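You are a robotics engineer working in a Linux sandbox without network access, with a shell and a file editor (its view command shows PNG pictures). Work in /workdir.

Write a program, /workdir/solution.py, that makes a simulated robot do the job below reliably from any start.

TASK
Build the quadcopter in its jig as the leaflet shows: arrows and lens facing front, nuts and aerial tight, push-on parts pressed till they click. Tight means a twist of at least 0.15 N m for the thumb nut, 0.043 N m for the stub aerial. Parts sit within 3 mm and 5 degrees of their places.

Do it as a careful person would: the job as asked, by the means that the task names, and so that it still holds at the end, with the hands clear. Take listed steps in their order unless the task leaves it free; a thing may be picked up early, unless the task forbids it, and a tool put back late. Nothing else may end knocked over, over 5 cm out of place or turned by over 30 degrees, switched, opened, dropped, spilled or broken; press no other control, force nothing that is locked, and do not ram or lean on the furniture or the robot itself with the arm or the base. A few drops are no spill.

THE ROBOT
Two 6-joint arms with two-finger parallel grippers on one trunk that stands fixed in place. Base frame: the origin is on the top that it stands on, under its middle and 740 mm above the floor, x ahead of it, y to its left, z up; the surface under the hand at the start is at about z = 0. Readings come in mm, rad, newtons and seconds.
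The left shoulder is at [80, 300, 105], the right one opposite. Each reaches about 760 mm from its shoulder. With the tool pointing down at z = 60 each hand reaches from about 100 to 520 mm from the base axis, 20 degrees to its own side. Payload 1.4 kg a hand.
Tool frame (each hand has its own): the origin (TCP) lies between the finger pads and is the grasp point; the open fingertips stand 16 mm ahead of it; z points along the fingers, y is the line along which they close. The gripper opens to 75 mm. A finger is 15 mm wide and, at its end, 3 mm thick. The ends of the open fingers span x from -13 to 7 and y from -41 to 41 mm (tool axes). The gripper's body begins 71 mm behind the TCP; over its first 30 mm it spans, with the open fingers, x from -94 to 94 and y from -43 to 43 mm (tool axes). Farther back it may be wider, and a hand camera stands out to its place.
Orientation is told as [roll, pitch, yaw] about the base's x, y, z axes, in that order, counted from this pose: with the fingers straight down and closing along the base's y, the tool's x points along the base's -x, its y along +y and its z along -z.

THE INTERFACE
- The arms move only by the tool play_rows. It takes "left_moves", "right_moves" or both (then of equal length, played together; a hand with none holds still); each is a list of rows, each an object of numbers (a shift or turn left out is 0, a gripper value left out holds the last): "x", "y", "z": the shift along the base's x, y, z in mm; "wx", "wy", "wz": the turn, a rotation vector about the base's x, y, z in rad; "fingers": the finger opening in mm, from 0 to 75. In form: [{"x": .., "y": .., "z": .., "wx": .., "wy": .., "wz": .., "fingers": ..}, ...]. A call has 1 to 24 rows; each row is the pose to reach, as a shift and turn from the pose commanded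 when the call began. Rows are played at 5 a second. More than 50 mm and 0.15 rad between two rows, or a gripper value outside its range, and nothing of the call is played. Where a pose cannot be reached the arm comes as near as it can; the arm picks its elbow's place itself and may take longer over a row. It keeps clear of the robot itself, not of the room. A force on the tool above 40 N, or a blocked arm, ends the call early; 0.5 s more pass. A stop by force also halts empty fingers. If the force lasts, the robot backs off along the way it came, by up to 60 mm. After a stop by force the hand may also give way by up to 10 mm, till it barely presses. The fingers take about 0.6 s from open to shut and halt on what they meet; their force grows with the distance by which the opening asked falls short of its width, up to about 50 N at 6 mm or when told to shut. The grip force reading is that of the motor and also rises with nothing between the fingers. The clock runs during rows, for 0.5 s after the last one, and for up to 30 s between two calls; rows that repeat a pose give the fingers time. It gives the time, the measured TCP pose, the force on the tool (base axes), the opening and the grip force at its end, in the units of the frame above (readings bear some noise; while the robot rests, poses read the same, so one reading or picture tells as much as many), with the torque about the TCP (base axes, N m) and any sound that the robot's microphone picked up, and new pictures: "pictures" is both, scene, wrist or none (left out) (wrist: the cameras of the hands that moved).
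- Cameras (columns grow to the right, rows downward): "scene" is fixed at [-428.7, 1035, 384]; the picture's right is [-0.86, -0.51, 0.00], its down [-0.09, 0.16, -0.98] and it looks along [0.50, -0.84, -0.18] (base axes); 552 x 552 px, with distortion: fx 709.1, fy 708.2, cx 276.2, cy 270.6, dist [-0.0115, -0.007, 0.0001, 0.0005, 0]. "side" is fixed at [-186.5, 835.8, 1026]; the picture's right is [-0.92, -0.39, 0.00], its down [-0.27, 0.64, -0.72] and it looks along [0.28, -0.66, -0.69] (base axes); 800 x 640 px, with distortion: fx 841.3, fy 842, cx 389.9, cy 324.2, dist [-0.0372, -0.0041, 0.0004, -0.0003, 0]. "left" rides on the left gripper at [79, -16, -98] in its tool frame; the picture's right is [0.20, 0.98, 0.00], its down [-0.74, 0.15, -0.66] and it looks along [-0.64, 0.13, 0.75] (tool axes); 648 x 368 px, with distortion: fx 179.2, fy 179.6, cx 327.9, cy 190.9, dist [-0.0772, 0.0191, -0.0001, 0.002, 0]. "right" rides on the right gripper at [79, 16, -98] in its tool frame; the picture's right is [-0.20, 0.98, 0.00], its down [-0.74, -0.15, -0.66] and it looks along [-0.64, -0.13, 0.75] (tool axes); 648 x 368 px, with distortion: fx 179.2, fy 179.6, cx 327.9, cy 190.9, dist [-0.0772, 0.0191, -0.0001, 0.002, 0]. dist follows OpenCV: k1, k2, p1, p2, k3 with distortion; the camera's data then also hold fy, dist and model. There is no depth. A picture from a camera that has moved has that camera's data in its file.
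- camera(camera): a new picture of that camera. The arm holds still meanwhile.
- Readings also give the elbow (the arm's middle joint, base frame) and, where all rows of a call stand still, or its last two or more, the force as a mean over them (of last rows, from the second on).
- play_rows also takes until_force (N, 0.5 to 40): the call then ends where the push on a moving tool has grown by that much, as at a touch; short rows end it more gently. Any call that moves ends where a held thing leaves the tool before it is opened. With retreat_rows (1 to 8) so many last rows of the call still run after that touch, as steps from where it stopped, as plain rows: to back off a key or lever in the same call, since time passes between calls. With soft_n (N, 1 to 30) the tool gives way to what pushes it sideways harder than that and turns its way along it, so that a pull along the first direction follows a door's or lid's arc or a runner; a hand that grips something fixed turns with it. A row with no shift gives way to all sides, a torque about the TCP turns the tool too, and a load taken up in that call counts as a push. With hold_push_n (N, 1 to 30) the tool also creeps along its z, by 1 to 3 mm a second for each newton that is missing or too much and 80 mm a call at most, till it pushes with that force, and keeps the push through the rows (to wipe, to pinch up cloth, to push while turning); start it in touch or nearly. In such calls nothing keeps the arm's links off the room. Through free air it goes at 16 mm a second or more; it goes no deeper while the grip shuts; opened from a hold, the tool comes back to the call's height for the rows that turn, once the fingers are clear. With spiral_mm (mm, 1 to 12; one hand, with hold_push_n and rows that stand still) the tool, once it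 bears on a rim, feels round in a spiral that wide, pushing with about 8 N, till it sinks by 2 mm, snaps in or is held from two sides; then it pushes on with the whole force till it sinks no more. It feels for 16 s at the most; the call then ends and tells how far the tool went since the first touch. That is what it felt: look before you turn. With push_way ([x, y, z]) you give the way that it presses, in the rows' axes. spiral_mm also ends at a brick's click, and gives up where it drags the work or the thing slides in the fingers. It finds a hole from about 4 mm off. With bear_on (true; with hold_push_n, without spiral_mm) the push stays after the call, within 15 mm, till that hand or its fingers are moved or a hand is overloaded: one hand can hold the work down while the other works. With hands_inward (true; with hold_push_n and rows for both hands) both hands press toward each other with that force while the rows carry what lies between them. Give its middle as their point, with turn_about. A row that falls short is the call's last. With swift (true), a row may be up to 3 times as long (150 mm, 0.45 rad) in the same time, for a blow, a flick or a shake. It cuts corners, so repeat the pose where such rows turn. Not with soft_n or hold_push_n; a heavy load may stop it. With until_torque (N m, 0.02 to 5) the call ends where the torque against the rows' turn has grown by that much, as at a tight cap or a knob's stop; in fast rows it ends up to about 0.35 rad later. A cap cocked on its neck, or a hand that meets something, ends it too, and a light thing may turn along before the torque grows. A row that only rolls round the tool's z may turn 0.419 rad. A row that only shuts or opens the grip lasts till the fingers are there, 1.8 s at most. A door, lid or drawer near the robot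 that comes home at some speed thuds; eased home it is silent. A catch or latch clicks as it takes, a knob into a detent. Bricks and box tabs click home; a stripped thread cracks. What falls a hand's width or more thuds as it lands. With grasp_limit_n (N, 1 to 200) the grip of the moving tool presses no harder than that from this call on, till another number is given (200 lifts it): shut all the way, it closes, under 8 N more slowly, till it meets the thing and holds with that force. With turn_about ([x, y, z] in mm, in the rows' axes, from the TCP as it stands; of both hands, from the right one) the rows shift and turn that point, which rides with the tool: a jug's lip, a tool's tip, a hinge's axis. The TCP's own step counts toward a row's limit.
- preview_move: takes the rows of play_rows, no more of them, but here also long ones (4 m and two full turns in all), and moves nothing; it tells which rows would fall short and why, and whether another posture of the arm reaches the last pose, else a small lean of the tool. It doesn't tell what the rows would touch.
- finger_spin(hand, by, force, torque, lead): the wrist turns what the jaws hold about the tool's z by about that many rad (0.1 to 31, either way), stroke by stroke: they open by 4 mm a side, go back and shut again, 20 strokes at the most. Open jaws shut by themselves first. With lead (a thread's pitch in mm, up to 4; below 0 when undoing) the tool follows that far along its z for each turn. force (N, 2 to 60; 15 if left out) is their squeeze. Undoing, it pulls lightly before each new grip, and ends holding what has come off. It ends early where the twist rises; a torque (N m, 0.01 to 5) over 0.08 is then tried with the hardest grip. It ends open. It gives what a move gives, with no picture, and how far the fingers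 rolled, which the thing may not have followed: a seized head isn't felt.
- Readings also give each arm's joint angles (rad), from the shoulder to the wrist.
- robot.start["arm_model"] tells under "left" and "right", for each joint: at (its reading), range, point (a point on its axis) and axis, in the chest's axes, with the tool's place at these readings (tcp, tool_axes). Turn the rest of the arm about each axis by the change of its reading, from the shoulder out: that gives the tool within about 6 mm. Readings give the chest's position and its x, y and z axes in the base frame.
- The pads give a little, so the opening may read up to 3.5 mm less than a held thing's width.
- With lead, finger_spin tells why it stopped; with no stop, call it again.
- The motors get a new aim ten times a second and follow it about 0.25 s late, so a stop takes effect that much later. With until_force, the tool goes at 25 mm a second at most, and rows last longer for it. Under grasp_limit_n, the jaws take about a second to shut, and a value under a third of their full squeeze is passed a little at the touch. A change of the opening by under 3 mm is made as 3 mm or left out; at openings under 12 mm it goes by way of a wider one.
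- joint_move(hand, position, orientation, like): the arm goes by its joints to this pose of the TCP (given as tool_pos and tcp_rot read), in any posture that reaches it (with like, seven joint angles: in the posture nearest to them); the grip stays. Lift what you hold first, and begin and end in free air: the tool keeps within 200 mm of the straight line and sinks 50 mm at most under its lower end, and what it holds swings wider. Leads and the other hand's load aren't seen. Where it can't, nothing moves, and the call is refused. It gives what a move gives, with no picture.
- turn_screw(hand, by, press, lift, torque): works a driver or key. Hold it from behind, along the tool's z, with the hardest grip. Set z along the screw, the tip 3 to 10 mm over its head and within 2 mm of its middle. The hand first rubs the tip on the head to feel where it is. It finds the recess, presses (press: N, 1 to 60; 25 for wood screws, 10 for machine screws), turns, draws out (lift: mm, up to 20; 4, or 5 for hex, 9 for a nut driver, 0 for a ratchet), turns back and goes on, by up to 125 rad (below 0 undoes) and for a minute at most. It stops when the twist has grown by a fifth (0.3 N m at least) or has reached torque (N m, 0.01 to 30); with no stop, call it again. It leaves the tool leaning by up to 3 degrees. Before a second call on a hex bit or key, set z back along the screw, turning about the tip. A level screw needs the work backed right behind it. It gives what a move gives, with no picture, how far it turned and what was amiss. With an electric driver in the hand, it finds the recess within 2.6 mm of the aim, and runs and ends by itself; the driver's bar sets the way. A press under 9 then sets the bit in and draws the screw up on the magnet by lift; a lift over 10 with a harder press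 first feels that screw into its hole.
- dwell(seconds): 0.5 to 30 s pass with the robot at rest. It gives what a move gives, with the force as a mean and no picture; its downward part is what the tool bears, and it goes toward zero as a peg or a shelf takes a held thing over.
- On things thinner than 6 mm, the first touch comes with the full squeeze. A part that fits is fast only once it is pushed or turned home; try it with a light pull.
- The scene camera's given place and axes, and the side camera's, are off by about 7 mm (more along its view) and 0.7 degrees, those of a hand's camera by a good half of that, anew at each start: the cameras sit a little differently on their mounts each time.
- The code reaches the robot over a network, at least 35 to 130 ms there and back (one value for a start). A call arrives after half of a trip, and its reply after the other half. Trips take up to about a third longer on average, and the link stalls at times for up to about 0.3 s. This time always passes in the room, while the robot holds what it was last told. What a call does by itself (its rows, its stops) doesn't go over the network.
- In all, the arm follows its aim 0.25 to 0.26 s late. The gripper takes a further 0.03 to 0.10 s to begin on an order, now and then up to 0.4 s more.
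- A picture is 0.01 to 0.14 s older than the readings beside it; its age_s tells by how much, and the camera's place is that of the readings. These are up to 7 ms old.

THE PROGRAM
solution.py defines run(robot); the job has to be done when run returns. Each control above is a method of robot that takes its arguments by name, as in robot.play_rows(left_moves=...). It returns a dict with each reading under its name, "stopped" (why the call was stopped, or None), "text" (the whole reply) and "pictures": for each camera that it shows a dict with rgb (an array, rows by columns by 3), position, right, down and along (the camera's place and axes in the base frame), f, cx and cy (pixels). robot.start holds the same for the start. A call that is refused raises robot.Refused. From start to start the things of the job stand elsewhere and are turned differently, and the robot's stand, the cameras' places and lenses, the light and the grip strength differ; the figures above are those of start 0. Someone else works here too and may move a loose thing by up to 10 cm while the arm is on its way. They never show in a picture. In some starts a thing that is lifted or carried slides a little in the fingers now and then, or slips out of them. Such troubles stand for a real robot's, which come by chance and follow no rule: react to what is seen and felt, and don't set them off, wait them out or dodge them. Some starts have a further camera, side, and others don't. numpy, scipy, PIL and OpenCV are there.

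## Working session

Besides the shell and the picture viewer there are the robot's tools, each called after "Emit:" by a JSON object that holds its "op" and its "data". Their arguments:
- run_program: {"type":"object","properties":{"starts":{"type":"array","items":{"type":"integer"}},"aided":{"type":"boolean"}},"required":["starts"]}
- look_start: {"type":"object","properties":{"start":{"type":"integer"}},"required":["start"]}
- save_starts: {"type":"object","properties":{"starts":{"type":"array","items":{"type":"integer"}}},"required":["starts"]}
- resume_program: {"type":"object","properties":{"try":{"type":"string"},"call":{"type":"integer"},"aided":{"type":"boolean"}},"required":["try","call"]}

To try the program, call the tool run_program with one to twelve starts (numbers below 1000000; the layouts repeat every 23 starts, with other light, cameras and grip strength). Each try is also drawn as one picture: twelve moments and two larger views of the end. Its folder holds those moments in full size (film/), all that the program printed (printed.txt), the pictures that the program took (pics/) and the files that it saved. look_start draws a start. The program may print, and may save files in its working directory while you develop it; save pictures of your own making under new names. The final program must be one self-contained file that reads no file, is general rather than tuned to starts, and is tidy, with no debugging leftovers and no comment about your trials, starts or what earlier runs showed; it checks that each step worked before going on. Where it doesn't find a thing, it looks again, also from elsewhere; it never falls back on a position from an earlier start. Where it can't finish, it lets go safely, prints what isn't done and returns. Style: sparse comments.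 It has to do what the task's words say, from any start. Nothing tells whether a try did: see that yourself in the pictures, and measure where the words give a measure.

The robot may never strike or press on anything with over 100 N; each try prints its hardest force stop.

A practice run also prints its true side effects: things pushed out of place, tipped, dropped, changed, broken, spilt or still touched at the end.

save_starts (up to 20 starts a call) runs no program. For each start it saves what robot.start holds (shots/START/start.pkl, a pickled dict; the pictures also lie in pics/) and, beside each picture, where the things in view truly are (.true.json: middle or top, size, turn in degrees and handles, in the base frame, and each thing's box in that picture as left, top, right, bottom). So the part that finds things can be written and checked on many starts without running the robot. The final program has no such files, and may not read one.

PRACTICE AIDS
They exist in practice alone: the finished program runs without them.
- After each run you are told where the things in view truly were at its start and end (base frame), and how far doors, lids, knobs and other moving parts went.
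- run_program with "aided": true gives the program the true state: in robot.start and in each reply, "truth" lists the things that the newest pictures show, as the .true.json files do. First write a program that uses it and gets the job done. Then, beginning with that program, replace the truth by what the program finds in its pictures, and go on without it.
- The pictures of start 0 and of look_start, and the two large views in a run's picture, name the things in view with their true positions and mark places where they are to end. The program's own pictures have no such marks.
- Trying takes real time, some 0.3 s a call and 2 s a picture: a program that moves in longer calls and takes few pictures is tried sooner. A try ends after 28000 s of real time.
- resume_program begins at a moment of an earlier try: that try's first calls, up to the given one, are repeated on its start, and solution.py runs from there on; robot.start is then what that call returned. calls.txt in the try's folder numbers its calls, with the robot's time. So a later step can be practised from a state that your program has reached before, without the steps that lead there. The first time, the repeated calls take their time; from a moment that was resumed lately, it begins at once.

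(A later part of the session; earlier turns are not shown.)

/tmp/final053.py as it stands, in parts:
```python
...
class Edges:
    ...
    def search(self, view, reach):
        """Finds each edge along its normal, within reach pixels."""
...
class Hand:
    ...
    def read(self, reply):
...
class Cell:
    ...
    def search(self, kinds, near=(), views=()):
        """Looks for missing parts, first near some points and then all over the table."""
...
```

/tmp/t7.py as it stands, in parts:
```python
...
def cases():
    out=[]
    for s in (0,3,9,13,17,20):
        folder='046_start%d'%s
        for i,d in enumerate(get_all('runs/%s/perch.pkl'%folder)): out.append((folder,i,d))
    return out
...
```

View /workdir/pics/f161.png

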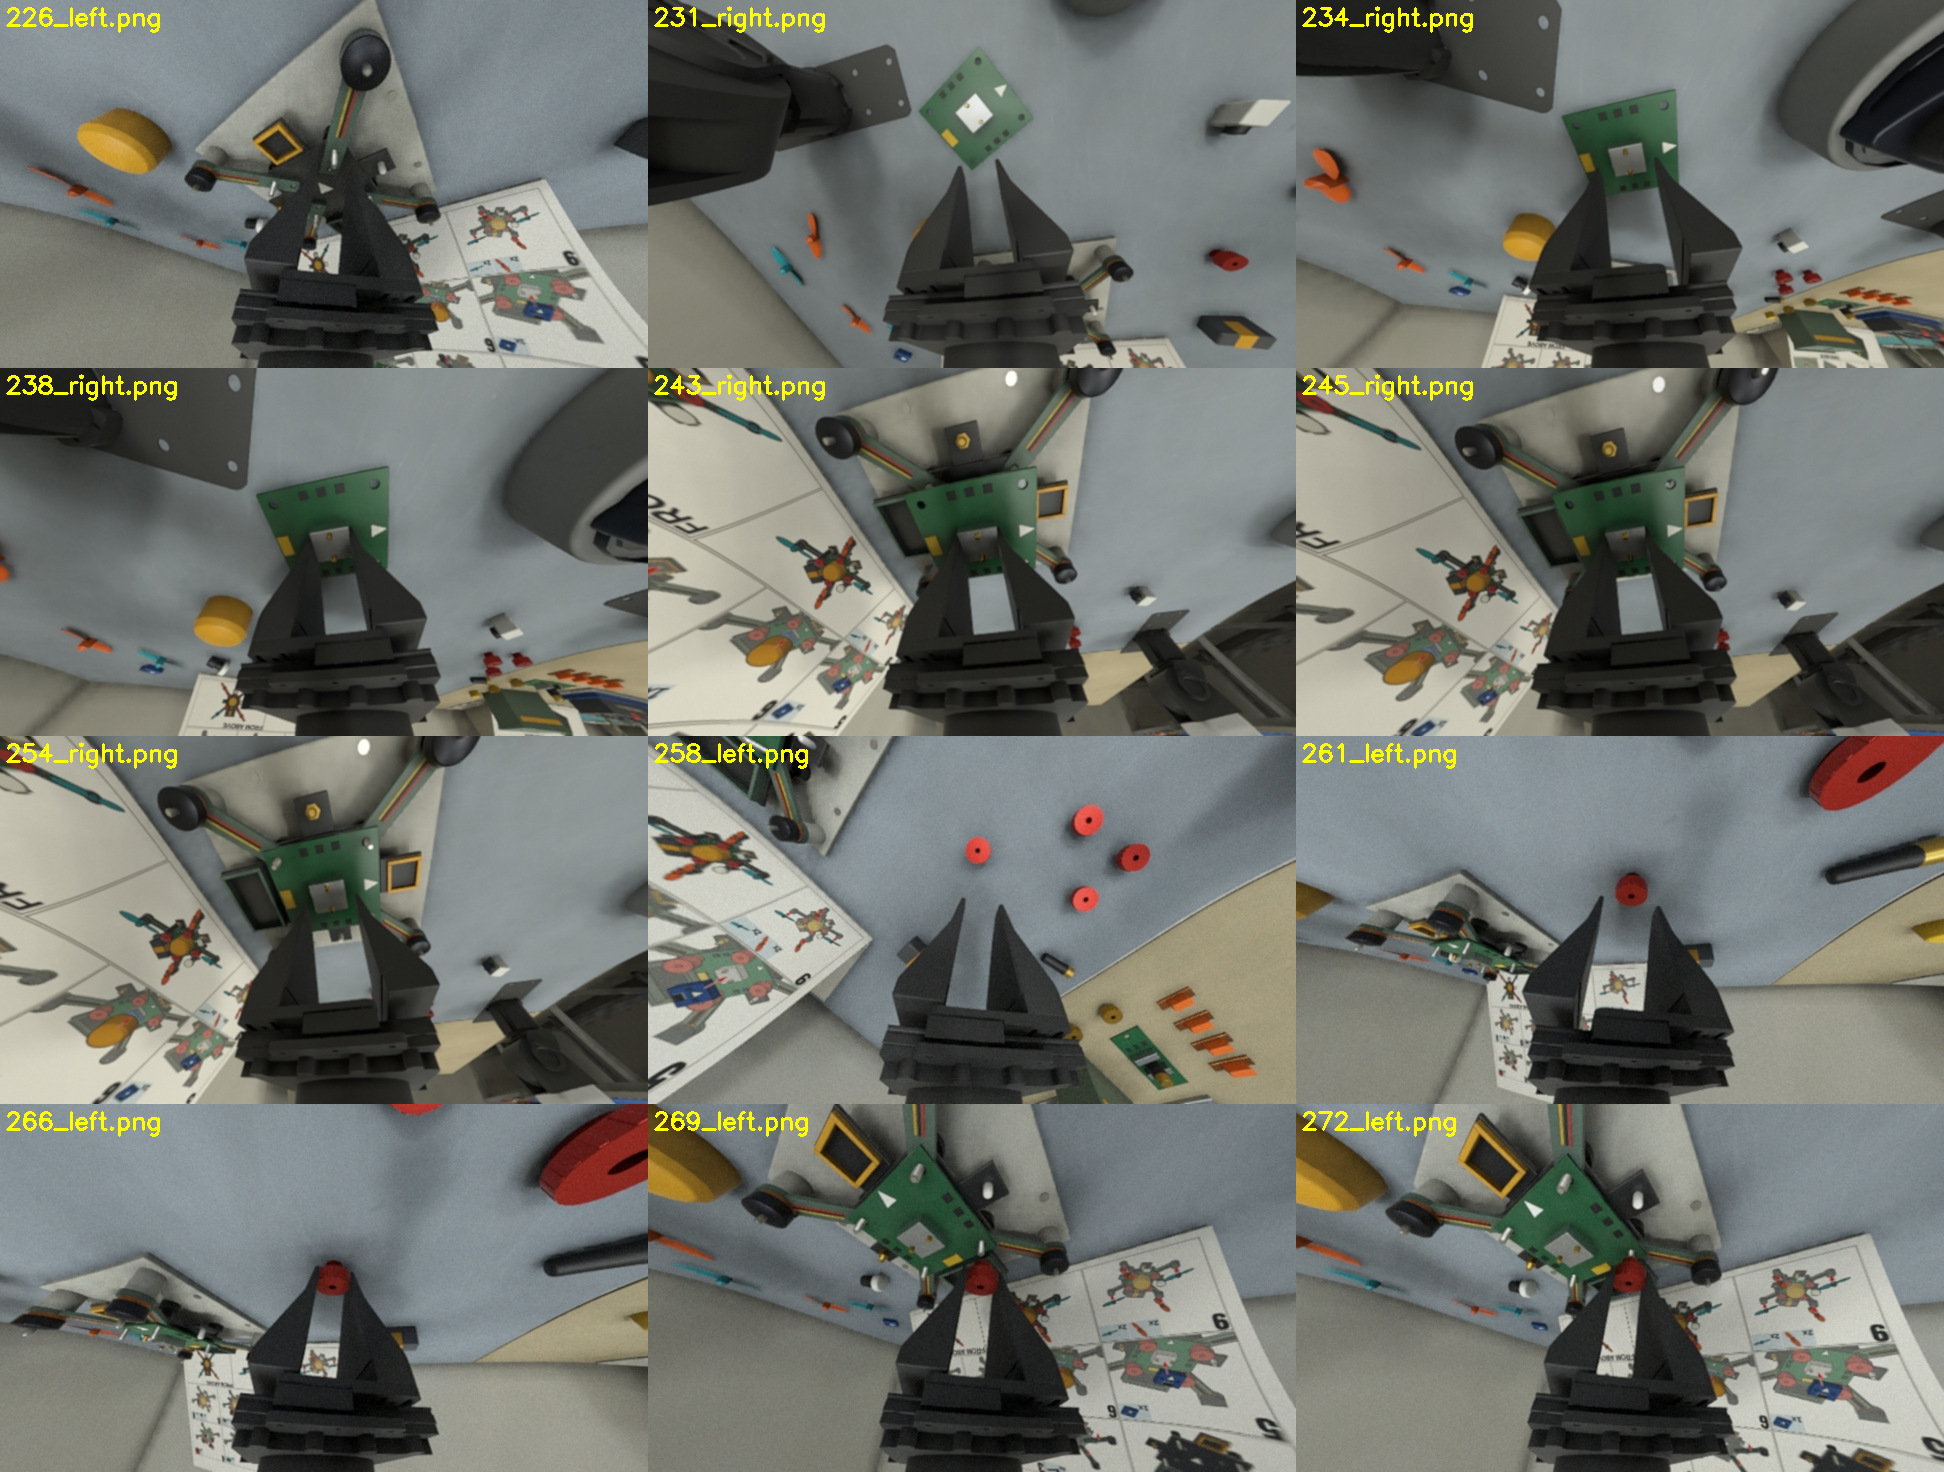

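View /workdir/pics/end054.png

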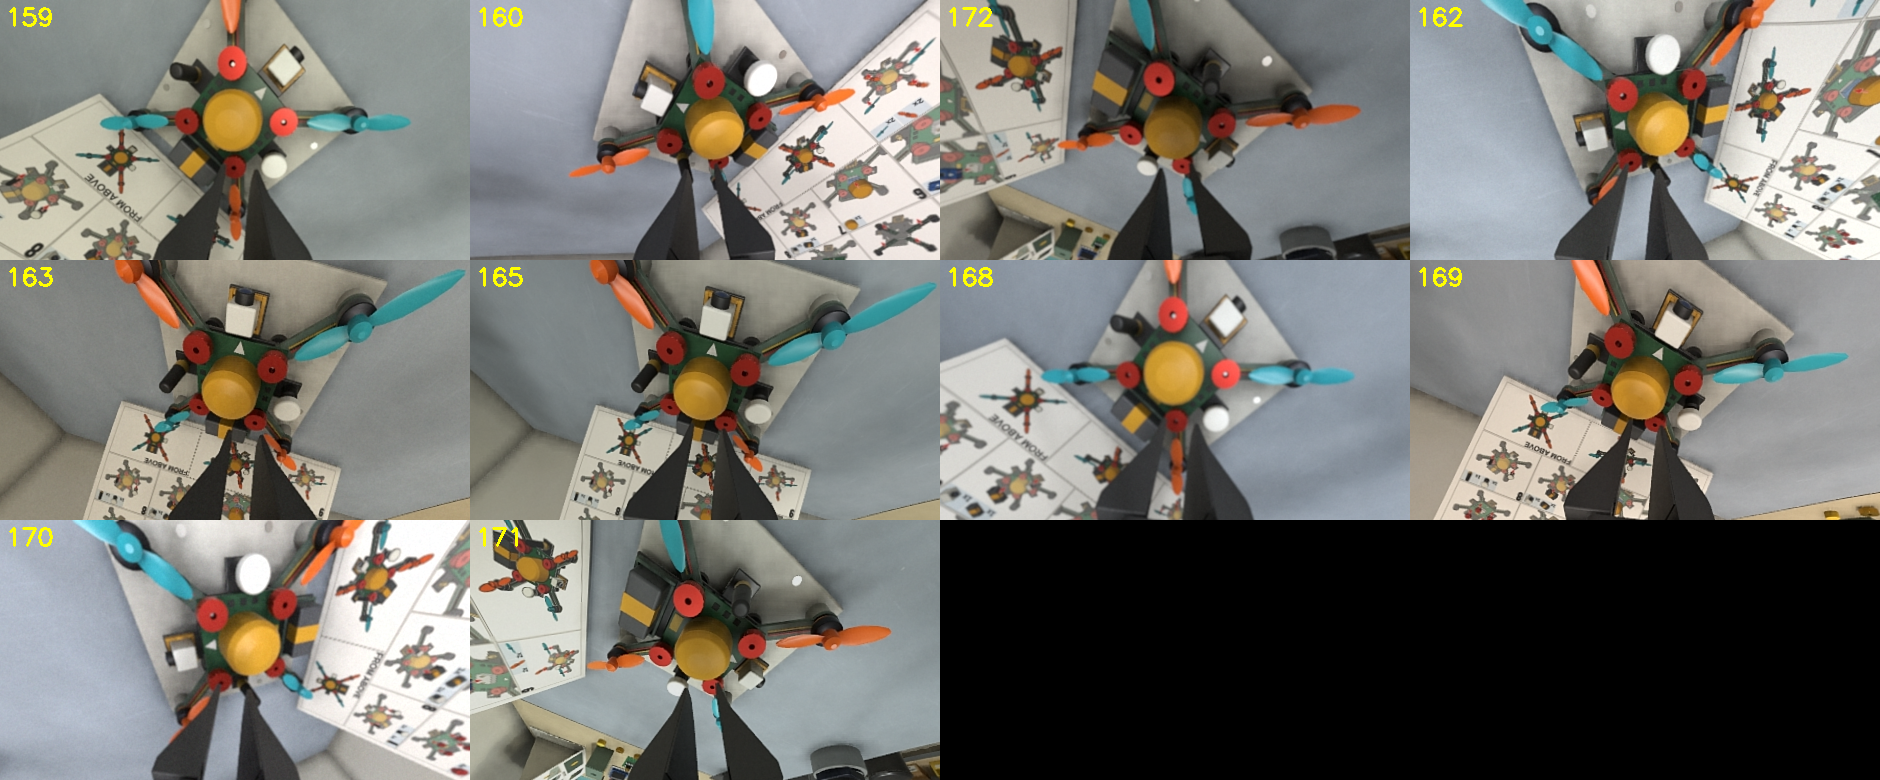

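View /workdir/runs/054_start161/film.png

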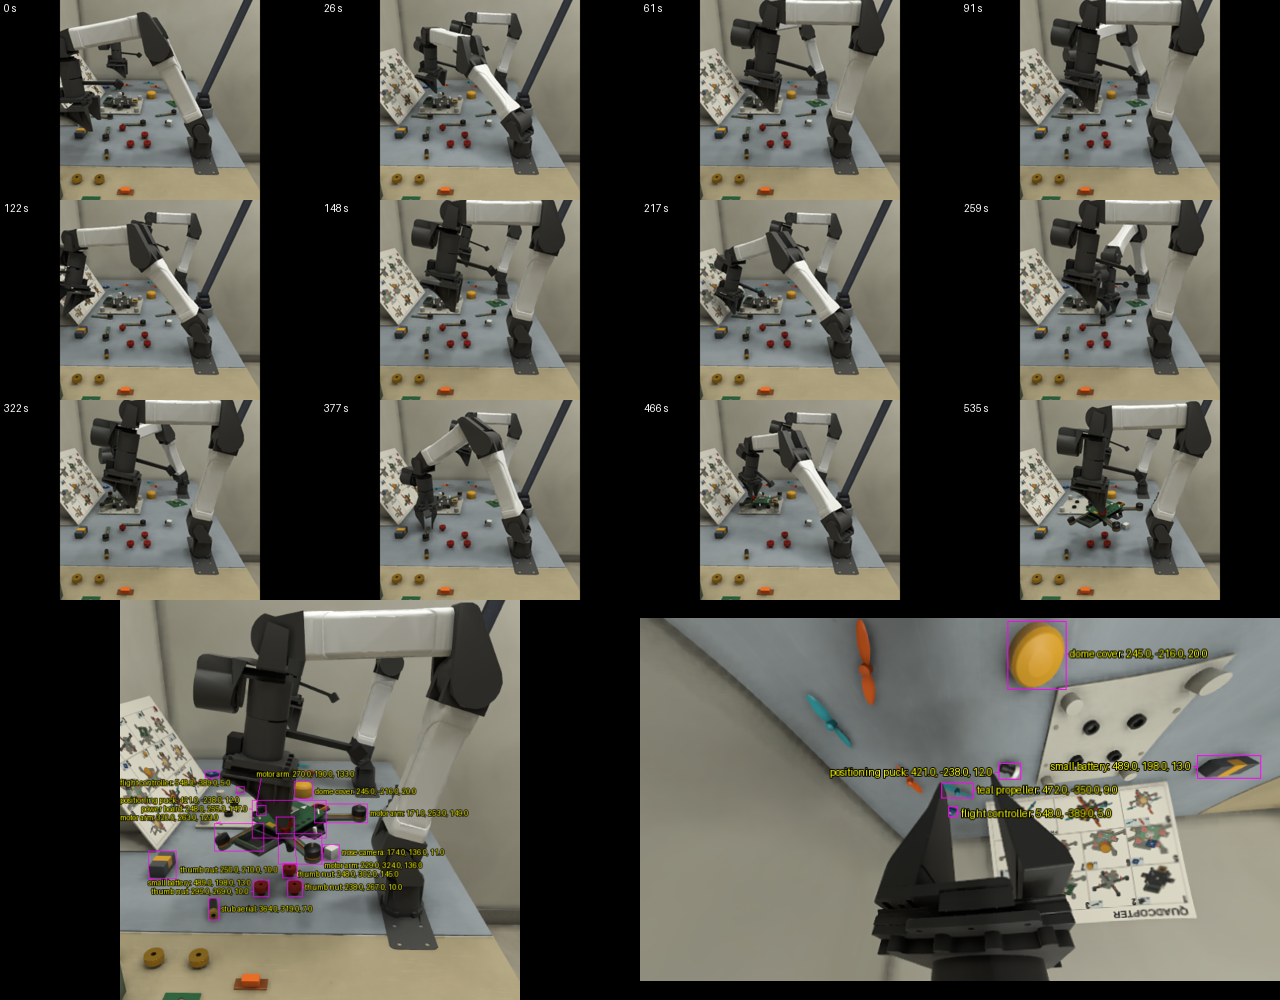

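```bash
cd /workdir && cat src/j_goals.py; cat dev/mk.sh; cat dev/full.py; ls runs/052_start147/ck*; python - <<'E'
import glob,re
n2=0;cases=[];nut=[]
for f in sorted(glob.glob('/workdir/runs/04[3-9]_*/log.txt')+glob.glob('/workdir/runs/05*/log.txt')):
    L=open(f).read().split('\n'); kind=None
    for i,l in enumerate(L):
        if l.startswith('== '): kind=l[3:].split(' [')[0]
        m=re.search(r'^held .*slid ([\d.]+)',l)
        if m and L[i-1].startswith('jig') and (L[i+1].startswith('lined') or L[i+1].startswith(' lean')):
            n2+=1
            if float(m.group(1))>2.5:
                j=i+1
                while j<len(L) and not L[j].startswith(('fitted','Trying','jig','==')): j+=1
                cases.append((f.split('/')[-2],kind,m.group(1),L[j][:50] if j<len(L) else ''))
        if kind in('thumb nut','stub aerial') and l.startswith('lined up'):
            j=i+1; seq=[]
            while j<len(L) and L[j].startswith(('lowered',' stirred')):
                v=re.search(r'\[([^\]]*)\]',L[j]).group(1).split(); t=re.search(r'TRUE \[\[([^\]]*)\]',L[j])
                seq.append(('s' if 'stirred' in L[j] else 'l')+'(%s,%s,%s|%s)'%(v[0],v[1],v[2],t.group(1).split(',')[2] if t else '')); j+=1
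            nut.append((f.split('/')[-2],kind,seq,L[j][:12] if j<len(L) else ''))
print(n2,len(cases)); [print(c) for c in cases]
print(len(nut)); [print(*c) for c in nut if not c[3].startswith(' stroke') or len(c[2])>3]
E
```

```text
# ---------------------------------------------------------------- the leaflet

def seat(x, y, z, turn=0.0):
    return pose((x, y, DECK + z), rz(turn))


# host is the step whose part carries this one; None stands for the base plate.
Step = collections.namedtuple('Step', 'kind seat host', defaults=[None])
ARM_SEATS = [seat(79.9 * a, 79.9 * b, 0, np.arctan2(b, a)) for a, b in CORNERS]
STEPS = ([Step(ARM, T) for T in ARM_SEATS] + [Step(BOARD, seat(0, 0, 5.3))]
         + [Step(NUT, seat(STUD * a, STUD * b, 7.8)) for a, b in CORNERS]
         + [Step(CONTROLLER, seat(0, 0, 18.5), 4), Step(DOME, seat(0, 0, 7.8), 4), Step(BATTERY, seat(68.8, 0, 0)),
            Step(NOSE, seat(-62.7, 0, 0)), Step(PUCK, seat(0, MAST, 0)), Step(AERIAL, seat(0, -MAST, 6.4))]
         + [Step(TEAL_PROP if k % 2 else ORANGE_PROP, T @ pose(20.8 * UP), k) for k, T in enumerate(ARM_SEATS)])
CLAMPED, BOLTED = 6, 9
# How high over its seat a part first meets what guides it.
ENTRY = {ARM: 20.8, BOARD: 15.5, NUT: 13, CONTROLLER: 5.6, DOME: 20.1, BATTERY: 7.9, NOSE: 5.2, PUCK: 10, AERIAL: 5.8,
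         TEAL_PROP: 7, ORANGE_PROP: 7}
#!/bin/bash
cd /workdir; cat src/[a-y]_*.py dev/common.py "$@" > solution.py; python -m py_compile solution.py
_do_step=Job.do_step
def _ds(self,step):
    try: return _do_step(self,step)
    except GiveUp as e:
        print('!!!! GIVEUP',e)
        if any(h.load for h in self.cell.hands) or len(self.done)<5 or 'MOCK' in os.environ: raise
        return Part(step.kind,self.goal(step))
Job.do_step=_ds
def finish_run(job):
    try:
        if job.cell.jig is None:
            job.cell.take_stock(); print('missing',[k.name for k in KINDS if job.cell.missing(k)]); checkpoint(job)
        job.build(); job.look_over()
        print('ALL DONE',job.doubts)
    except BaseException: traceback.print_exc(file=sys.stdout)
    try: job.finish()
    except BaseException: traceback.print_exc(file=sys.stdout)
    print('END t %.0f cpu %.0f rss %d'%(job.cell.hands[0].robot.t,time.process_time(),rss()))
def run(robot):
    quiet(); robot=Counted(robot); robot.cap=3800
    finish_run(Job(Cell(robot)))
runs/052_start147/ck_1039_s16.pkl
runs/052_start147/ck_1073_s17.pkl
runs/052_start147/ck_1104_s18.pkl
runs/052_start147/ck_1143_s19.pkl
runs/052_start147/ck_128_s2.pkl
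runs/052_start147/ck_162_s3.pkl
runs/052_start147/ck_223_s4.pkl
runs/052_start147/ck_251_s5.pkl
runs/052_start147/ck_414_s6.pkl
runs/052_start147/ck_488_s7.pkl
runs/052_start147/ck_550_s8.pkl
runs/052_start147/ck_617_s9.pkl
runs/052_start147/ck_657_s10.pkl
runs/052_start147/ck_70_s0.pkl
runs/052_start147/ck_718_s11.pkl
runs/052_start147/ck_747_s12.pkl
runs/052_start147/ck_830_s13.pkl
runs/052_start147/ck_943_s14.pkl
runs/052_start147/ck_984_s15.pkl
runs/052_start147/ck_99_s1.pkl
1047 2
('044_start90', 'flight controller', '3.9', 'fitted #83 sup 0.86 ext 367 match 0.39 shown 1.00 ')
('049_start132', 'teal propeller', '3.1', 'fitted #171 sup 0.74 ext 185 match 0.36 shown 1.00')
266
043_start73 thumb nut ['l(0.6,-0.6,13.9| 60.0)', 's(0.4,-0.3,11.8| 59.0)', 'l(-0.1,-0.1,6.7| 52.0)', 'l(-0.1,0.1,6.| 52.0)']  stroke turn
044_start81 thumb nut ['l(0.18,0.82,10.48| 61.0)', 'l(-0.3,0.3,10.| 60.0)', 's(1.3,-1.2,8.2| 58.0)', 'l(1.2,-0.8,3.4| 53.0)']  stroke turn
044_start82 thumb nut ['l(0.2,0.3,12.| 60.0)', 's(1.89,0.05,5.07| 53.0)', 'l(1.7,-0.2,5.1| 53.0)', 'l(1.1,-0.5,4.3| 52.0)']  stroke turn
044_start83 thumb nut ['l(-0.5,-0.,12.4| 60.0)', 's(3.3,-1.8,12.1| 61.0)', 'l(3.4,-1.8,11.8| 61.0)', 's(0.7,-1.5,5.6| 53.0)', 'l(0.9,-0.9,6.| 54.0)', 'l(1.9,-1.1,4.3| 52.0)']  stroke turn
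044_start83 thumb nut ['l(-0.3,1.5,12.3| 60.0)', 's(2.,-0.3,9.8| 58.0)', 'l(0.4,-0.9,6.1| 54.0)', 'l(0.2,-1.4,4.1| 52.0)']  stroke turn
044_start83 thumb nut ['l(-1.4,0.7,11.6| 61.0)', 's(1.3,-0.1,8.7| 57.0)', 'l(0.73,0.47,6.11| 54.0)', 'l(0.8,0.4,3.8| 52.0)']  stroke turn
044_start83 stub aerial ['l(2.3,-0.2,5.8| 64.0)', 's(2.8,-2.9,5.9| 64.0)', 'l(2.3,-3.2,6.2| 64.0)', 's(-0.7,-1.4,2.1| 59.0)', 'l(-0.6,-1.8,1.9| 59.0)']  stroke turn
044_start84 thumb nut ['l(0.8,1.1,11.6| 61.0)', 's(3.4,-0.3,11.8| 61.0)', 'l(2.6,-1.3,11.6| 61.0)', 's(2.,-2.9,11.7| 61.0)', 'l(2.2,-2.,11.8| 61.0)'] jig #79 sup 
044_start84 thumb nut ['l(-0.4,0.4,11.2| 60.0)', 's(0.5,-0.2,9.4| 58.0)', 'l(0.4,0.,7.9| 56.0)', 'l(-0.3,-0.9,3.5| 52.0)']  stroke turn
044_start88 thumb nut ['l(0.5,-0.7,11.7| 60.0)', 's(2.,0.5,10.4| 59.0)', 'l(1.12,0.61,6.49| 55.0)', 'l(0.9,0.4,4.1| 52.0)']  stroke turn
044_start88 thumb nut ['l(-0.7,0.5,11.5| 60.0)', 's(1.4,0.1,11.4| 60.0)', 'l(1.7,0.3,11.2| 60.0)', 's(-0.7,-2.5,10.3| 58.0)', 'l(-0.1,-0.8,6.2| 54.0)', 'l(0.1,-0.5,4.| 52.0)']  stroke turn
044_start89 thumb nut ['l(-0.6,0.1,11.6| 61.0)', 's(2.,1.3,12.| 61.0)', 'l(2.3,1.1,12.4| 61.0)', 's(0.3,-2.7,11.3| 60.0)', 'l(-0.6,-1.4,8.1| 57.0)', 'l(0.1,-0.6,3.8| 52.0)']  stroke turn
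044_start89 thumb nut ['l(-0.5,0.3,11.3| 61.0)', 's(1.7,-0.4,10.1| 60.0)', 'l(1.6,-0.4,6.3| 55.0)', 'l(0.4,-1.4,3.9| 52.0)']  stroke turn
044_start91 thumb nut ['l(1.3,0.6,10.9| 59.0)', 's(2.2,-0.2,4.7| 53.0)', 'l(1.4,-0.5,4.5| 52.0)', 'l(0.9,-0.6,4.6| 53.0)']  stroke turn
044_start91 thumb nut ['l(0.9,-0.,11.3| 60.0)', 's(5.,1.4,12.1| 62.0)', 'l(4.2,1.,11.1| 61.0)', 's(2.5,1.,11.6| 61.0)', 'l(2.1,0.4,10.8| 61.0)'] jig #69 sup 
044_start91 thumb nut ['l(0.4,0.4,11.8| 60.0)', 's(4.9,0.7,11.3| 61.0)', 'l(4.7,1.4,12.2| 61.0)', 's(2.,-0.5,12.1| 61.0)', 'l(1.6,0.3,11.2| 61.0)'] jig #71 sup 
044_start91 thumb nut ['l(1.4,-0.1,11.2| 60.0)', 's(3.9,1.,11.6| 61.0)', 'l(3.9,1.4,12.1| 61.0)', 's(2.2,0.4,11.9| 61.0)', 'l(2.4,-0.4,11.6| 61.0)'] jig #73 sup 
044_start91 thumb nut ['l(0.9,0.5,11.| 60.0)', 's(3.3,1.,11.6| 61.0)', 'l(3.7,0.7,12.1| 61.0)', 's(1.5,0.2,11.9| 61.0)', 'l(0.5,0.6,11.2| 61.0)'] jig #75 sup 
044_start91 thumb nut ['l(1.4,0.8,11.1| 60.0)', 's(4.3,1.3,11.3| 61.0)', 'l(4.2,2.,11.3| 61.0)', 's(2.5,0.9,11.6| 61.0)', 'l(1.8,0.6,11.| 61.0)'] jig #77 sup 
044_start91 thumb nut ['l(1.4,1.,11.4| 60.0)', 's(3.7,1.7,11.5| 61.0)', 'l(3.8,1.8,11.8| 61.0)', 's(2.2,-0.8,11.9| 61.0)', 'l(2.,-0.3,11.5| 61.0)'] jig #79 sup 
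044_start91 thumb nut ['l(-0.2,0.3,11.7| 60.0)', 's(2.8,-0.4,11.2| 60.0)', 'l(2.,0.2,7.6| 56.0)', 'l(1.,-0.8,4.| 52.0)']  stroke turn
045_start100 thumb nut ['l(-0.7,-0.3,11.3| 61.0)', 's(1.5,-0.5,9.4| 59.0)', 'l(1.5,0.2,5.5| 54.0)', 'l(1.4,0.,4.| 52.0)']  stroke turn
045_start100 thumb nut ['l(-0.2,1.8,11.| 60.0)', 's(1.7,-1.,9.5| 59.0)', 'l(1.3,-0.8,4.2| 53.0)', 'l(1.,-1.3,3.6| 52.0)']  stroke turn
045_start100 thumb nut ['l(-0.8,1.3,11.3| 61.0)', 's(-0.1,-0.2,11.6| 61.0)', 'l(0.5,0.2,11.2| 60.0)', 's(0.5,-0.1,4.5| 53.0)', 'l(0.2,0.2,4.3| 53.0)', 'l(0.8,0.5,3.5| 52.0)']  stroke turn
045_start103 thumb nut ['l(0.8,0.6,11.5| 60.0)', 's(2.3,1.1,11.7| 61.0)', 'l(2.4,1.,11.8| 61.0)', 's(2.1,-1.1,12.| 61.0)', 'l(1.6,-1.,11.7| 61.0)'] jig #60 sup 
045_start103 thumb nut ['l(-0.1,-0.7,10.9| 61.0)', 's(0.6,-1.,11.1| 61.0)', 'l(-0.3,0.1,11.3| 60.0)', 's(0.1,0.1,7.2| 56.0)', 'l(-0.3,-0.5,7.4| 57.0)', 'l(0.4,0.7,2.9| 52.0)']  stroke turn
045_start105 thumb nut ['l(-0.3,2.,12.1| 60.0)', 's(2.2,0.5,12.| 61.0)', 'l(2.6,0.3,12.1| 61.0)', 's(1.4,0.3,12.3| 61.0)', 'l(1.5,0.3,11.9| 61.0)'] jig #67 sup 
045_start105 thumb nut ['l(0.5,0.7,11.3| 61.0)', 's(2.2,-0.2,9.9| 59.0)', 'l(1.4,-0.1,6.2| 55.0)', 'l(1.4,-0.5,3.4| 52.0)']  stroke turn
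045_start107 thumb nut ['l(0.7,-0.1,10.6| 61.0)', 's(0.1,-0.2,7.6| 57.0)', 'l(-0.6,-0.4,7.1| 56.0)', 'l(-0.7,-0.9,2.7| 52.0)']  stroke turn
045_start109 thumb nut ['l(1.1,1.,11.7| 60.0)', 's(0.9,0.1,10.4| 59.0)', 'l(0.,-0.2,7.5| 56.0)', 'l(0.4,-0.4,4.7| 52.0)']  stroke turn
045_start109 thumb nut ['l(-0.5,-0.8,11.9| 60.0)', 's(0.8,-0.1,9.4| 57.0)', 'l(0.7,-0.1,6.3| 54.0)', 'l(0.4,-0.,4.1| 52.0)']  stroke turn
045_start111 thumb nut ['l(-1.4,2.4,11.5| 61.0)', 's(1.12,0.93,9.29| 58.0)', 'l(2.01,1.67,6.4| 55.0)', 'l(0.5,0.8,3.7| 52.0)']  stroke turn
045_start112 thumb nut ['l(0.1,-1.,12.2| 60.0)', 's(2.8,-1.8,11.9| 61.0)', 'l(2.7,-1.1,12.9| 61.0)', 's(3.5,-3.,13.| 61.0)', 'l(1.8,-3.,12.6| 61.0)'] jig #54 sup 
045_start112 thumb nut ['l(0.6,-0.3,11.1| 61.0)', 's(2.5,0.7,11.2| 61.0)', 'l(2.5,0.8,11.6| 61.0)', 's(2.4,-0.8,11.5| 61.0)', 'l(-0.1,-1.1,8.2| 58.0)', 'l(0.6,-1.1,3.1| 52.0)']  stroke turn
045_start114 thumb nut ['l(-0.2,0.4,12.1| 60.0)', 's(0.8,-1.7,9.6| 59.0)', 'l(0.8,-0.,4.7| 53.0)', 'l(1.2,0.1,4.1| 53.0)']  stroke turn
045_start114 thumb nut ['l(-0.5,-0.7,11.7| 60.0)', 's(1.,0.6,9.7| 58.0)', 'l(0.6,0.,7.3| 55.0)', 'l(0.4,0.3,3.9| 52.0)']  stroke turn
045_start114 thumb nut ['l(-0.,-0.3,10.2| 60.0)', 'l(0.6,-0.1,9.8| 60.0)', 's(3.5,-1.7,9.| 59.0)', 'l(3.6,-1.,3.1| 52.0)'] jig #87 sup 
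045_start114 thumb nut ['l(1.4,-0.9,11.1| 61.0)', 's(3.,-2.6,10.| 60.0)', 'l(2.6,-1.1,5.4| 55.0)', 'l(2.3,-2.3,3.| 52.0)']  stroke turn
045_start93 thumb nut ['l(-1.1,0.6,12.| 60.0)', 's(2.3,-0.7,12.2| 61.0)', 'l(2.4,-0.7,12.3| 61.0)', 's(1.2,-1.6,12.| 60.0)', 'l(-0.6,0.1,6.3| 55.0)', 'l(0.4,0.3,3.8| 52.0)']  stroke turn
045_start93 thumb nut ['l(-0.4,-0.1,11.2| 60.0)', 's(1.9,-1.7,11.1| 60.0)', 'l(0.7,-1.,7.2| 56.0)', 'l(1.4,-0.7,3.5| 52.0)']  stroke turn
045_start93 thumb nut ['l(0.21,1.21,10.25| 60.0)', 'l(-0.1,0.3,9.5| 60.0)', 's(2.,-1.,10.4| 61.0)', 'l(2.3,-0.6,9.9| 60.0)', 's(0.94,0.29,9.98| 60.0)', 'l(1.5,0.8,2.6| 52.0)']  stroke turn
047_start115 thumb nut ['l(0.3,-0.4,13.1| 60.0)', 's(2.6,-0.9,12.9| 61.0)', 'l(2.6,-0.4,12.9| 61.0)', 's(-0.,-0.4,6.6| 53.0)', 'l(-0.1,0.9,6.6| 53.0)', 'l(-0.3,1.,5.6| 53.0)']  stroke turn
047_start115 thumb nut ['l(1.4,0.1,12.6| 60.0)', 's(3.3,0.7,12.6| 61.0)', 'l(2.9,1.4,12.8| 61.0)', 's(0.8,-0.8,12.6| 60.0)', 'l(-0.3,-1.,9.2| 57.0)', 'l(0.1,-0.1,4.5| 52.0)']  stroke turn
047_start116 thumb nut ['l(-0.9,-1.,11.8| 60.0)', 's(1.4,-1.1,12.4| 61.0)', 'l(1.8,-0.8,12.5| 60.0)', 's(2.7,-4.6,12.6| 61.0)', 'l(2.8,-3.5,12.1| 61.0)'] jig #42 sup 
047_start116 thumb nut ['l(-0.5,0.5,10.8| 61.0)', 's(1.6,-1.7,11.3| 61.0)', 'l(2.1,-1.8,11.4| 61.0)', 's(0.3,-5.4,11.6| 61.0)', 'l(1.,-4.3,11.2| 61.0)'] jig #64 sup 
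047_start117 thumb nut ['l(2.,0.,12.4| 61.0)', 's(2.7,-0.5,12.4| 61.0)', 'l(2.7,-0.7,12.4| 61.0)', 's(1.2,-1.1,11.5| 60.0)', 'l(0.7,-0.5,8.8| 57.0)', 'l(0.3,-0.4,4.1| 52.0)']  stroke turn
047_start117 thumb nut ['l(0.5,-0.8,11.4| 60.0)', 's(1.86,1.79,9.53| 59.0)', 'l(1.6,1.4,7.8| 56.0)', 'l(1.2,0.7,3.4| 52.0)']  stroke turn
047_start117 thumb nut ['l(0.,0.9,12.2| 61.0)', 's(1.2,-0.4,12.5| 61.0)', 'l(2.4,-0.3,12.1| 61.0)', 's(-0.7,-2.2,8.5| 56.0)', 'l(-0.8,-1.4,7.7| 56.0)', 'l(-0.2,-0.3,4.| 52.0)']  stroke turn
047_start118 thumb nut ['l(0.2,-0.4,11.1| 60.0)', 's(1.13,0.1,8.59| 58.0)', 'l(0.97,0.32,5.84| 54.0)', 'l(2.1,0.2,3.4| 52.0)']  stroke turn
047_start120 thumb nut ['l(0.8,0.7,11.7| 60.0)', 's(1.4,0.2,4.3| 53.0)', 'l(0.4,-0.8,4.7| 52.0)', 'l(-0.2,-1.,4.5| 52.0)']  stroke turn
047_start120 thumb nut ['l(1.1,0.4,11.7| 60.0)', 's(2.3,-2.,11.9| 61.0)', 'l(2.4,-2.3,11.6| 61.0)', 's(1.3,-3.1,5.1| 53.0)', 'l(0.9,-2.5,4.| 52.0)', 'l(1.3,-2.,3.8| 52.0)']  stroke turn
047_start120 thumb nut ['l(-0.3,2.,10.8| 61.0)', 's(2.7,-2.3,9.6| 60.0)', 'l(1.9,-1.4,5.3| 55.0)', 'l(2.5,-1.4,2.6| 53.0)']  stroke turn
047_start121 thumb nut ['l(-0.1,-1.9,12.3| 61.0)', 's(2.,0.2,11.1| 59.0)', 'l(1.45,1.31,5.29| 52.0)', 'l(1.9,1.6,5.5| 52.0)']  stroke turn
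047_start122 thumb nut ['l(0.6,0.6,11.9| 60.0)', 's(2.2,0.,12.4| 61.0)', 'l(2.9,0.5,12.9| 61.0)', 's(-0.2,-2.,6.7| 54.0)', 'l(-0.6,-1.5,7.9| 55.0)', 'l(0.,-0.5,4.2| 52.0)']  stroke turn
047_start122 thumb nut ['l(-0.3,-0.2,12.6| 60.0)', 's(3.5,-2.5,11.9| 61.0)', 'l(3.5,-2.3,12.7| 61.0)', 's(0.2,-1.9,10.4| 58.0)', 'l(0.5,-1.,5.6| 54.0)', 'l(1.2,-0.9,3.9| 52.0)']  stroke turn
047_start122 thumb nut ['l(-0.1,0.2,11.5| 60.0)', 's(2.3,-0.7,10.9| 60.0)', 'l(1.9,0.5,8.7| 57.0)', 'l(1.1,-1.,3.8| 52.0)']  stroke turn
047_start122 thumb nut ['l(-0.1,-0.9,11.7| 59.0)', 's(0.8,0.,10.| 58.0)', 'l(0.5,0.7,8.| 55.0)', 'l(0.5,-0.,4.9| 52.0)']  stroke turn
047_start123 thumb nut ['l(-0.3,0.3,11.4| 61.0)', 's(0.3,-1.4,11.1| 61.0)', 'l(0.7,-1.3,11.5| 61.0)', 's(0.5,-0.9,6.4| 55.0)', 'l(0.2,-0.4,6.2| 55.0)', 'l(0.4,-0.5,3.2| 52.0)']  stroke turn
047_start124 thumb nut ['l(0.3,-0.3,10.9| 60.0)', 's(0.3,-0.8,8.4| 57.0)', 'l(-0.9,-1.4,5.3| 54.0)', 'l(0.5,-0.8,3.9| 52.0)']  stroke turn
047_start125 thumb nut ['l(-0.8,1.2,11.9| 61.0)', 's(2.9,-1.6,11.6| 61.0)', 'l(2.4,-2.2,11.9| 61.0)', 's(2.4,-4.,11.9| 61.0)', 'l(2.5,-2.9,12.3| 61.0)'] jig #90 sup 
049_start127 thumb nut ['l(1.3,-0.3,11.6| 60.0)', 's(1.,0.1,9.3| 57.0)', 'l(0.5,-0.7,6.3| 54.0)', 'l(-0.,-0.4,4.7| 52.0)']  stroke turn
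049_start127 thumb nut ['l(-0.6,-0.3,11.2| 60.0)', 's(0.1,-0.7,9.1| 58.0)', 'l(-0.1,-0.5,7.5| 57.0)', 'l(-0.2,-0.9,3.| 52.0)']  stroke turn
049_start128 thumb nut ['l(-0.,1.1,11.9| 60.0)', 's(3.,-1.5,11.8| 61.0)', 'l(2.2,-3.5,11.7| 61.0)', 's(0.9,-1.,5.3| 53.0)', 'l(0.5,-1.1,6.3| 54.0)', 'l(0.8,-0.2,4.6| 53.0)']  stroke turn
049_start128 thumb nut ['l(-0.3,0.5,12.4| 60.0)', 's(2.9,-1.5,11.6| 61.0)', 'l(1.9,0.6,10.6| 60.0)', 's(1.4,-2.2,5.8| 53.0)', 'l(1.6,-1.8,5.3| 53.0)', 'l(1.,-1.9,4.1| 52.0)']  stroke turn
049_start128 thumb nut ['l(-0.7,2.,11.| 61.0)', 's(1.6,-1.2,4.3| 54.0)', 'l(1.1,-0.9,3.5| 52.0)', 'l(0.7,-1.2,3.8| 52.0)']  stroke turn
049_start129 thumb nut ['l(0.4,0.1,11.6| 60.0)', 's(3.8,-2.6,11.8| 61.0)', 'l(3.1,-2.3,11.6| 61.0)', 's(3.,-5.,12.1| 61.0)', 'l(3.4,-4.2,11.7| 61.0)'] jig #68 sup 
049_start129 thumb nut ['l(1.3,-0.5,12.6| 60.0)', 's(2.6,-0.3,13.| 61.0)', 'l(2.3,-0.,12.8| 60.0)', 's(0.6,-1.7,7.4| 54.0)', 'l(-0.5,-0.5,8.4| 56.0)', 'l(-0.2,0.1,5.2| 52.0)']  stroke turn
049_start131 thumb nut ['l(-0.5,0.1,10.3| 61.0)', 'l(-0.5,-0.5,9.7| 60.0)', 's(1.6,0.1,10.2| 61.0)', 'l(2.8,0.3,10.2| 61.0)', 's(1.1,-3.3,10.8| 61.0)', 'l(1.6,-2.5,9.8| 61.0)'] jig #42 sup 
049_start131 thumb nut ['l(-0.,-0.5,9.5| 61.0)', 'l(-0.2,-0.6,9.1| 60.0)', 's(1.9,2.1,6.9| 58.0)', 'l(1.19,1.04,1.9| 52.0)']  stroke turn
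049_start131 thumb nut ['l(-0.6,-0.7,10.6| 60.0)', 's(1.8,-0.4,10.6| 61.0)', 'l(2.2,-0.5,10.9| 61.0)', 's(2.,-3.8,11.1| 61.0)', 'l(1.9,-2.5,10.8| 61.0)'] jig #64 sup 
049_start131 thumb nut ['l(-0.9,0.5,10.8| 61.0)', 's(2.1,-0.9,10.8| 61.0)', 'l(2.4,-0.9,10.8| 61.0)', 's(1.5,-4.5,11.| 61.0)', 'l(1.7,-4.,10.6| 61.0)'] jig #66 sup 
049_start131 thumb nut ['l(-0.1,0.3,10.8| 61.0)', 's(2.1,-0.9,10.6| 61.0)', 'l(2.8,-1.2,11.| 61.0)', 's(0.7,-0.3,10.7| 60.0)', 'l(0.3,0.3,7.6| 57.0)', 'l(0.1,0.6,2.6| 52.0)']  stroke turn
049_start132 thumb nut ['l(-1.4,-0.6,11.8| 60.0)', 's(0.4,0.6,9.7| 58.0)', 'l(0.3,-0.1,5.8| 54.0)', 'l(0.74,0.25,4.14| 52.0)']  stroke turn
049_start133 thumb nut ['l(0.3,-0.2,12.3| 60.0)', 's(3.3,-0.2,11.6| 60.0)', 'l(1.14,0.22,6.19| 54.0)', 'l(1.1,-0.3,5.| 53.0)']  stroke turn
049_start133 thumb nut ['l(0.5,0.4,12.3| 60.0)', 's(0.4,-0.5,8.9| 57.0)', 'l(0.1,-1.,6.3| 54.0)', 'l(0.2,-0.2,4.3| 52.0)']  stroke turn
049_start133 thumb nut ['l(-0.6,0.5,13.2| 61.0)', 's(2.8,-0.7,13.4| 62.0)', 'l(2.1,-1.8,13.| 61.0)', 's(1.6,-4.2,12.4| 61.0)', 'l(0.5,-2.,12.1| 61.0)'] jig #70 sup 
049_start133 thumb nut ['l(0.6,0.6,11.2| 61.0)', 's(2.1,-0.9,10.3| 60.0)', 'l(1.2,-0.2,2.6| 52.0)', 'l(0.9,-1.2,3.4| 52.0)']  stroke turn
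049_start135 thumb nut ['l(-0.6,-0.8,12.5| 60.0)', 's(2.9,-1.2,11.9| 61.0)', 'l(3.4,-1.3,12.7| 61.0)', 's(2.2,-4.2,12.1| 61.0)', 'l(0.5,-2.5,11.8| 61.0)'] jig #50 sup 
049_start135 thumb nut ['l(-0.1,0.5,12.5| 60.0)', 's(4.,-1.,12.9| 61.0)', 'l(3.6,-1.3,12.6| 61.0)', 's(1.6,-5.2,12.8| 61.0)', 'l(2.3,-4.3,13.1| 61.0)'] jig #52 sup 
049_start135 thumb nut ['l(-1.3,0.1,12.1| 61.0)', 's(2.8,-0.9,12.4| 61.0)', 'l(1.1,0.1,5.8| 54.0)', 'l(0.9,-0.5,4.4| 52.0)']  stroke turn
049_start135 thumb nut ['l(0.3,0.7,12.| 61.0)', 's(2.2,1.4,12.1| 61.0)', 'l(2.4,1.3,12.1| 61.0)', 's(2.,-0.5,12.1| 61.0)', 'l(1.6,-0.2,11.8| 61.0)'] jig #67 sup 
049_start135 thumb nut ['l(0.3,0.9,11.6| 61.0)', 's(4.7,-0.3,11.4| 61.0)', 'l(4.2,-0.9,11.7| 61.0)', 's(3.7,-4.,11.8| 61.0)', 'l(2.5,-3.3,11.4| 61.0)'] jig #76 sup 
049_start135 thumb nut ['l(-1.2,0.1,11.7| 61.0)', 's(2.9,-1.8,11.7| 61.0)', 'l(1.6,-0.3,8.| 56.0)', 'l(1.4,-1.5,3.8| 52.0)']  stroke turn
049_start135 thumb nut ['l(-0.,-0.2,11.1| 60.0)', 's(2.5,-1.2,10.5| 60.0)', 'l(1.9,-0.1,6.1| 55.0)', 'l(1.1,-1.2,2.8| 52.0)']  stroke turn
049_start136 thumb nut ['l(-0.1,-0.2,11.3| 60.0)', 's(3.4,-2.,11.2| 61.0)', 'l(3.4,-1.7,11.5| 61.0)', 's(3.1,-4.2,11.8| 61.0)', 'l(0.7,-1.2,9.2| 58.0)', 'l(1.6,-0.7,3.3| 53.0)']  stroke turn
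049_start137 thumb nut ['l(-0.5,0.7,11.9| 60.0)', 's(3.4,-1.8,12.4| 61.0)', 'l(3.5,-1.4,12.3| 61.0)', 's(0.,-1.5,6.3| 55.0)', 'l(0.5,-1.2,7.7| 56.0)', 'l(0.6,-0.2,4.7| 53.0)']  stroke turn
049_start137 thumb nut ['l(-0.6,-0.1,10.4| 60.0)', 'l(-0.5,-0.4,10.| 60.0)', 's(2.8,0.4,10.8| 61.0)', 'l(3.2,0.4,10.5| 61.0)', 's(0.2,0.2,7.1| 56.0)', 'l(1.4,0.6,5.4| 55.0)']  stroke turn
049_start137 thumb nut ['l(0.2,0.3,11.5| 60.0)', 's(0.9,0.9,8.7| 57.0)', 'l(0.3,0.6,6.4| 54.0)', 'l(0.12,0.69,4.26| 52.0)']  stroke turn
049_start137 thumb nut ['l(0.33,0.52,10.01| 60.0)', 'l(0.2,0.,9.6| 60.0)', 's(2.6,-2.1,8.7| 59.0)', 'l(2.3,-1.7,2.| 52.0)']  stroke turn
052_start147 thumb nut ['l(1.7,-0.1,12.7| 62.0)', 's(3.1,-1.8,13.| 62.0)', 'l(3.,-1.1,12.3| 61.0)', 's(0.8,-5.5,12.2| 61.0)', 'l(1.6,-4.7,11.9| 61.0)'] jig #59 sup 
052_start147 thumb nut ['l(-0.2,0.,12.2| 60.0)', 's(2.8,-2.1,11.9| 61.0)', 'l(1.7,-1.8,12.3| 61.0)', 's(1.2,-2.9,12.8| 61.0)', 'l(0.9,-2.5,11.8| 61.0)'] jig #61 sup 
052_start147 thumb nut ['l(-1.9,1.1,12.2| 61.0)', 's(1.1,-0.4,11.8| 60.0)', 'l(0.5,0.7,8.4| 57.0)', 'l(0.2,-0.1,3.9| 52.0)']  stroke turn
```

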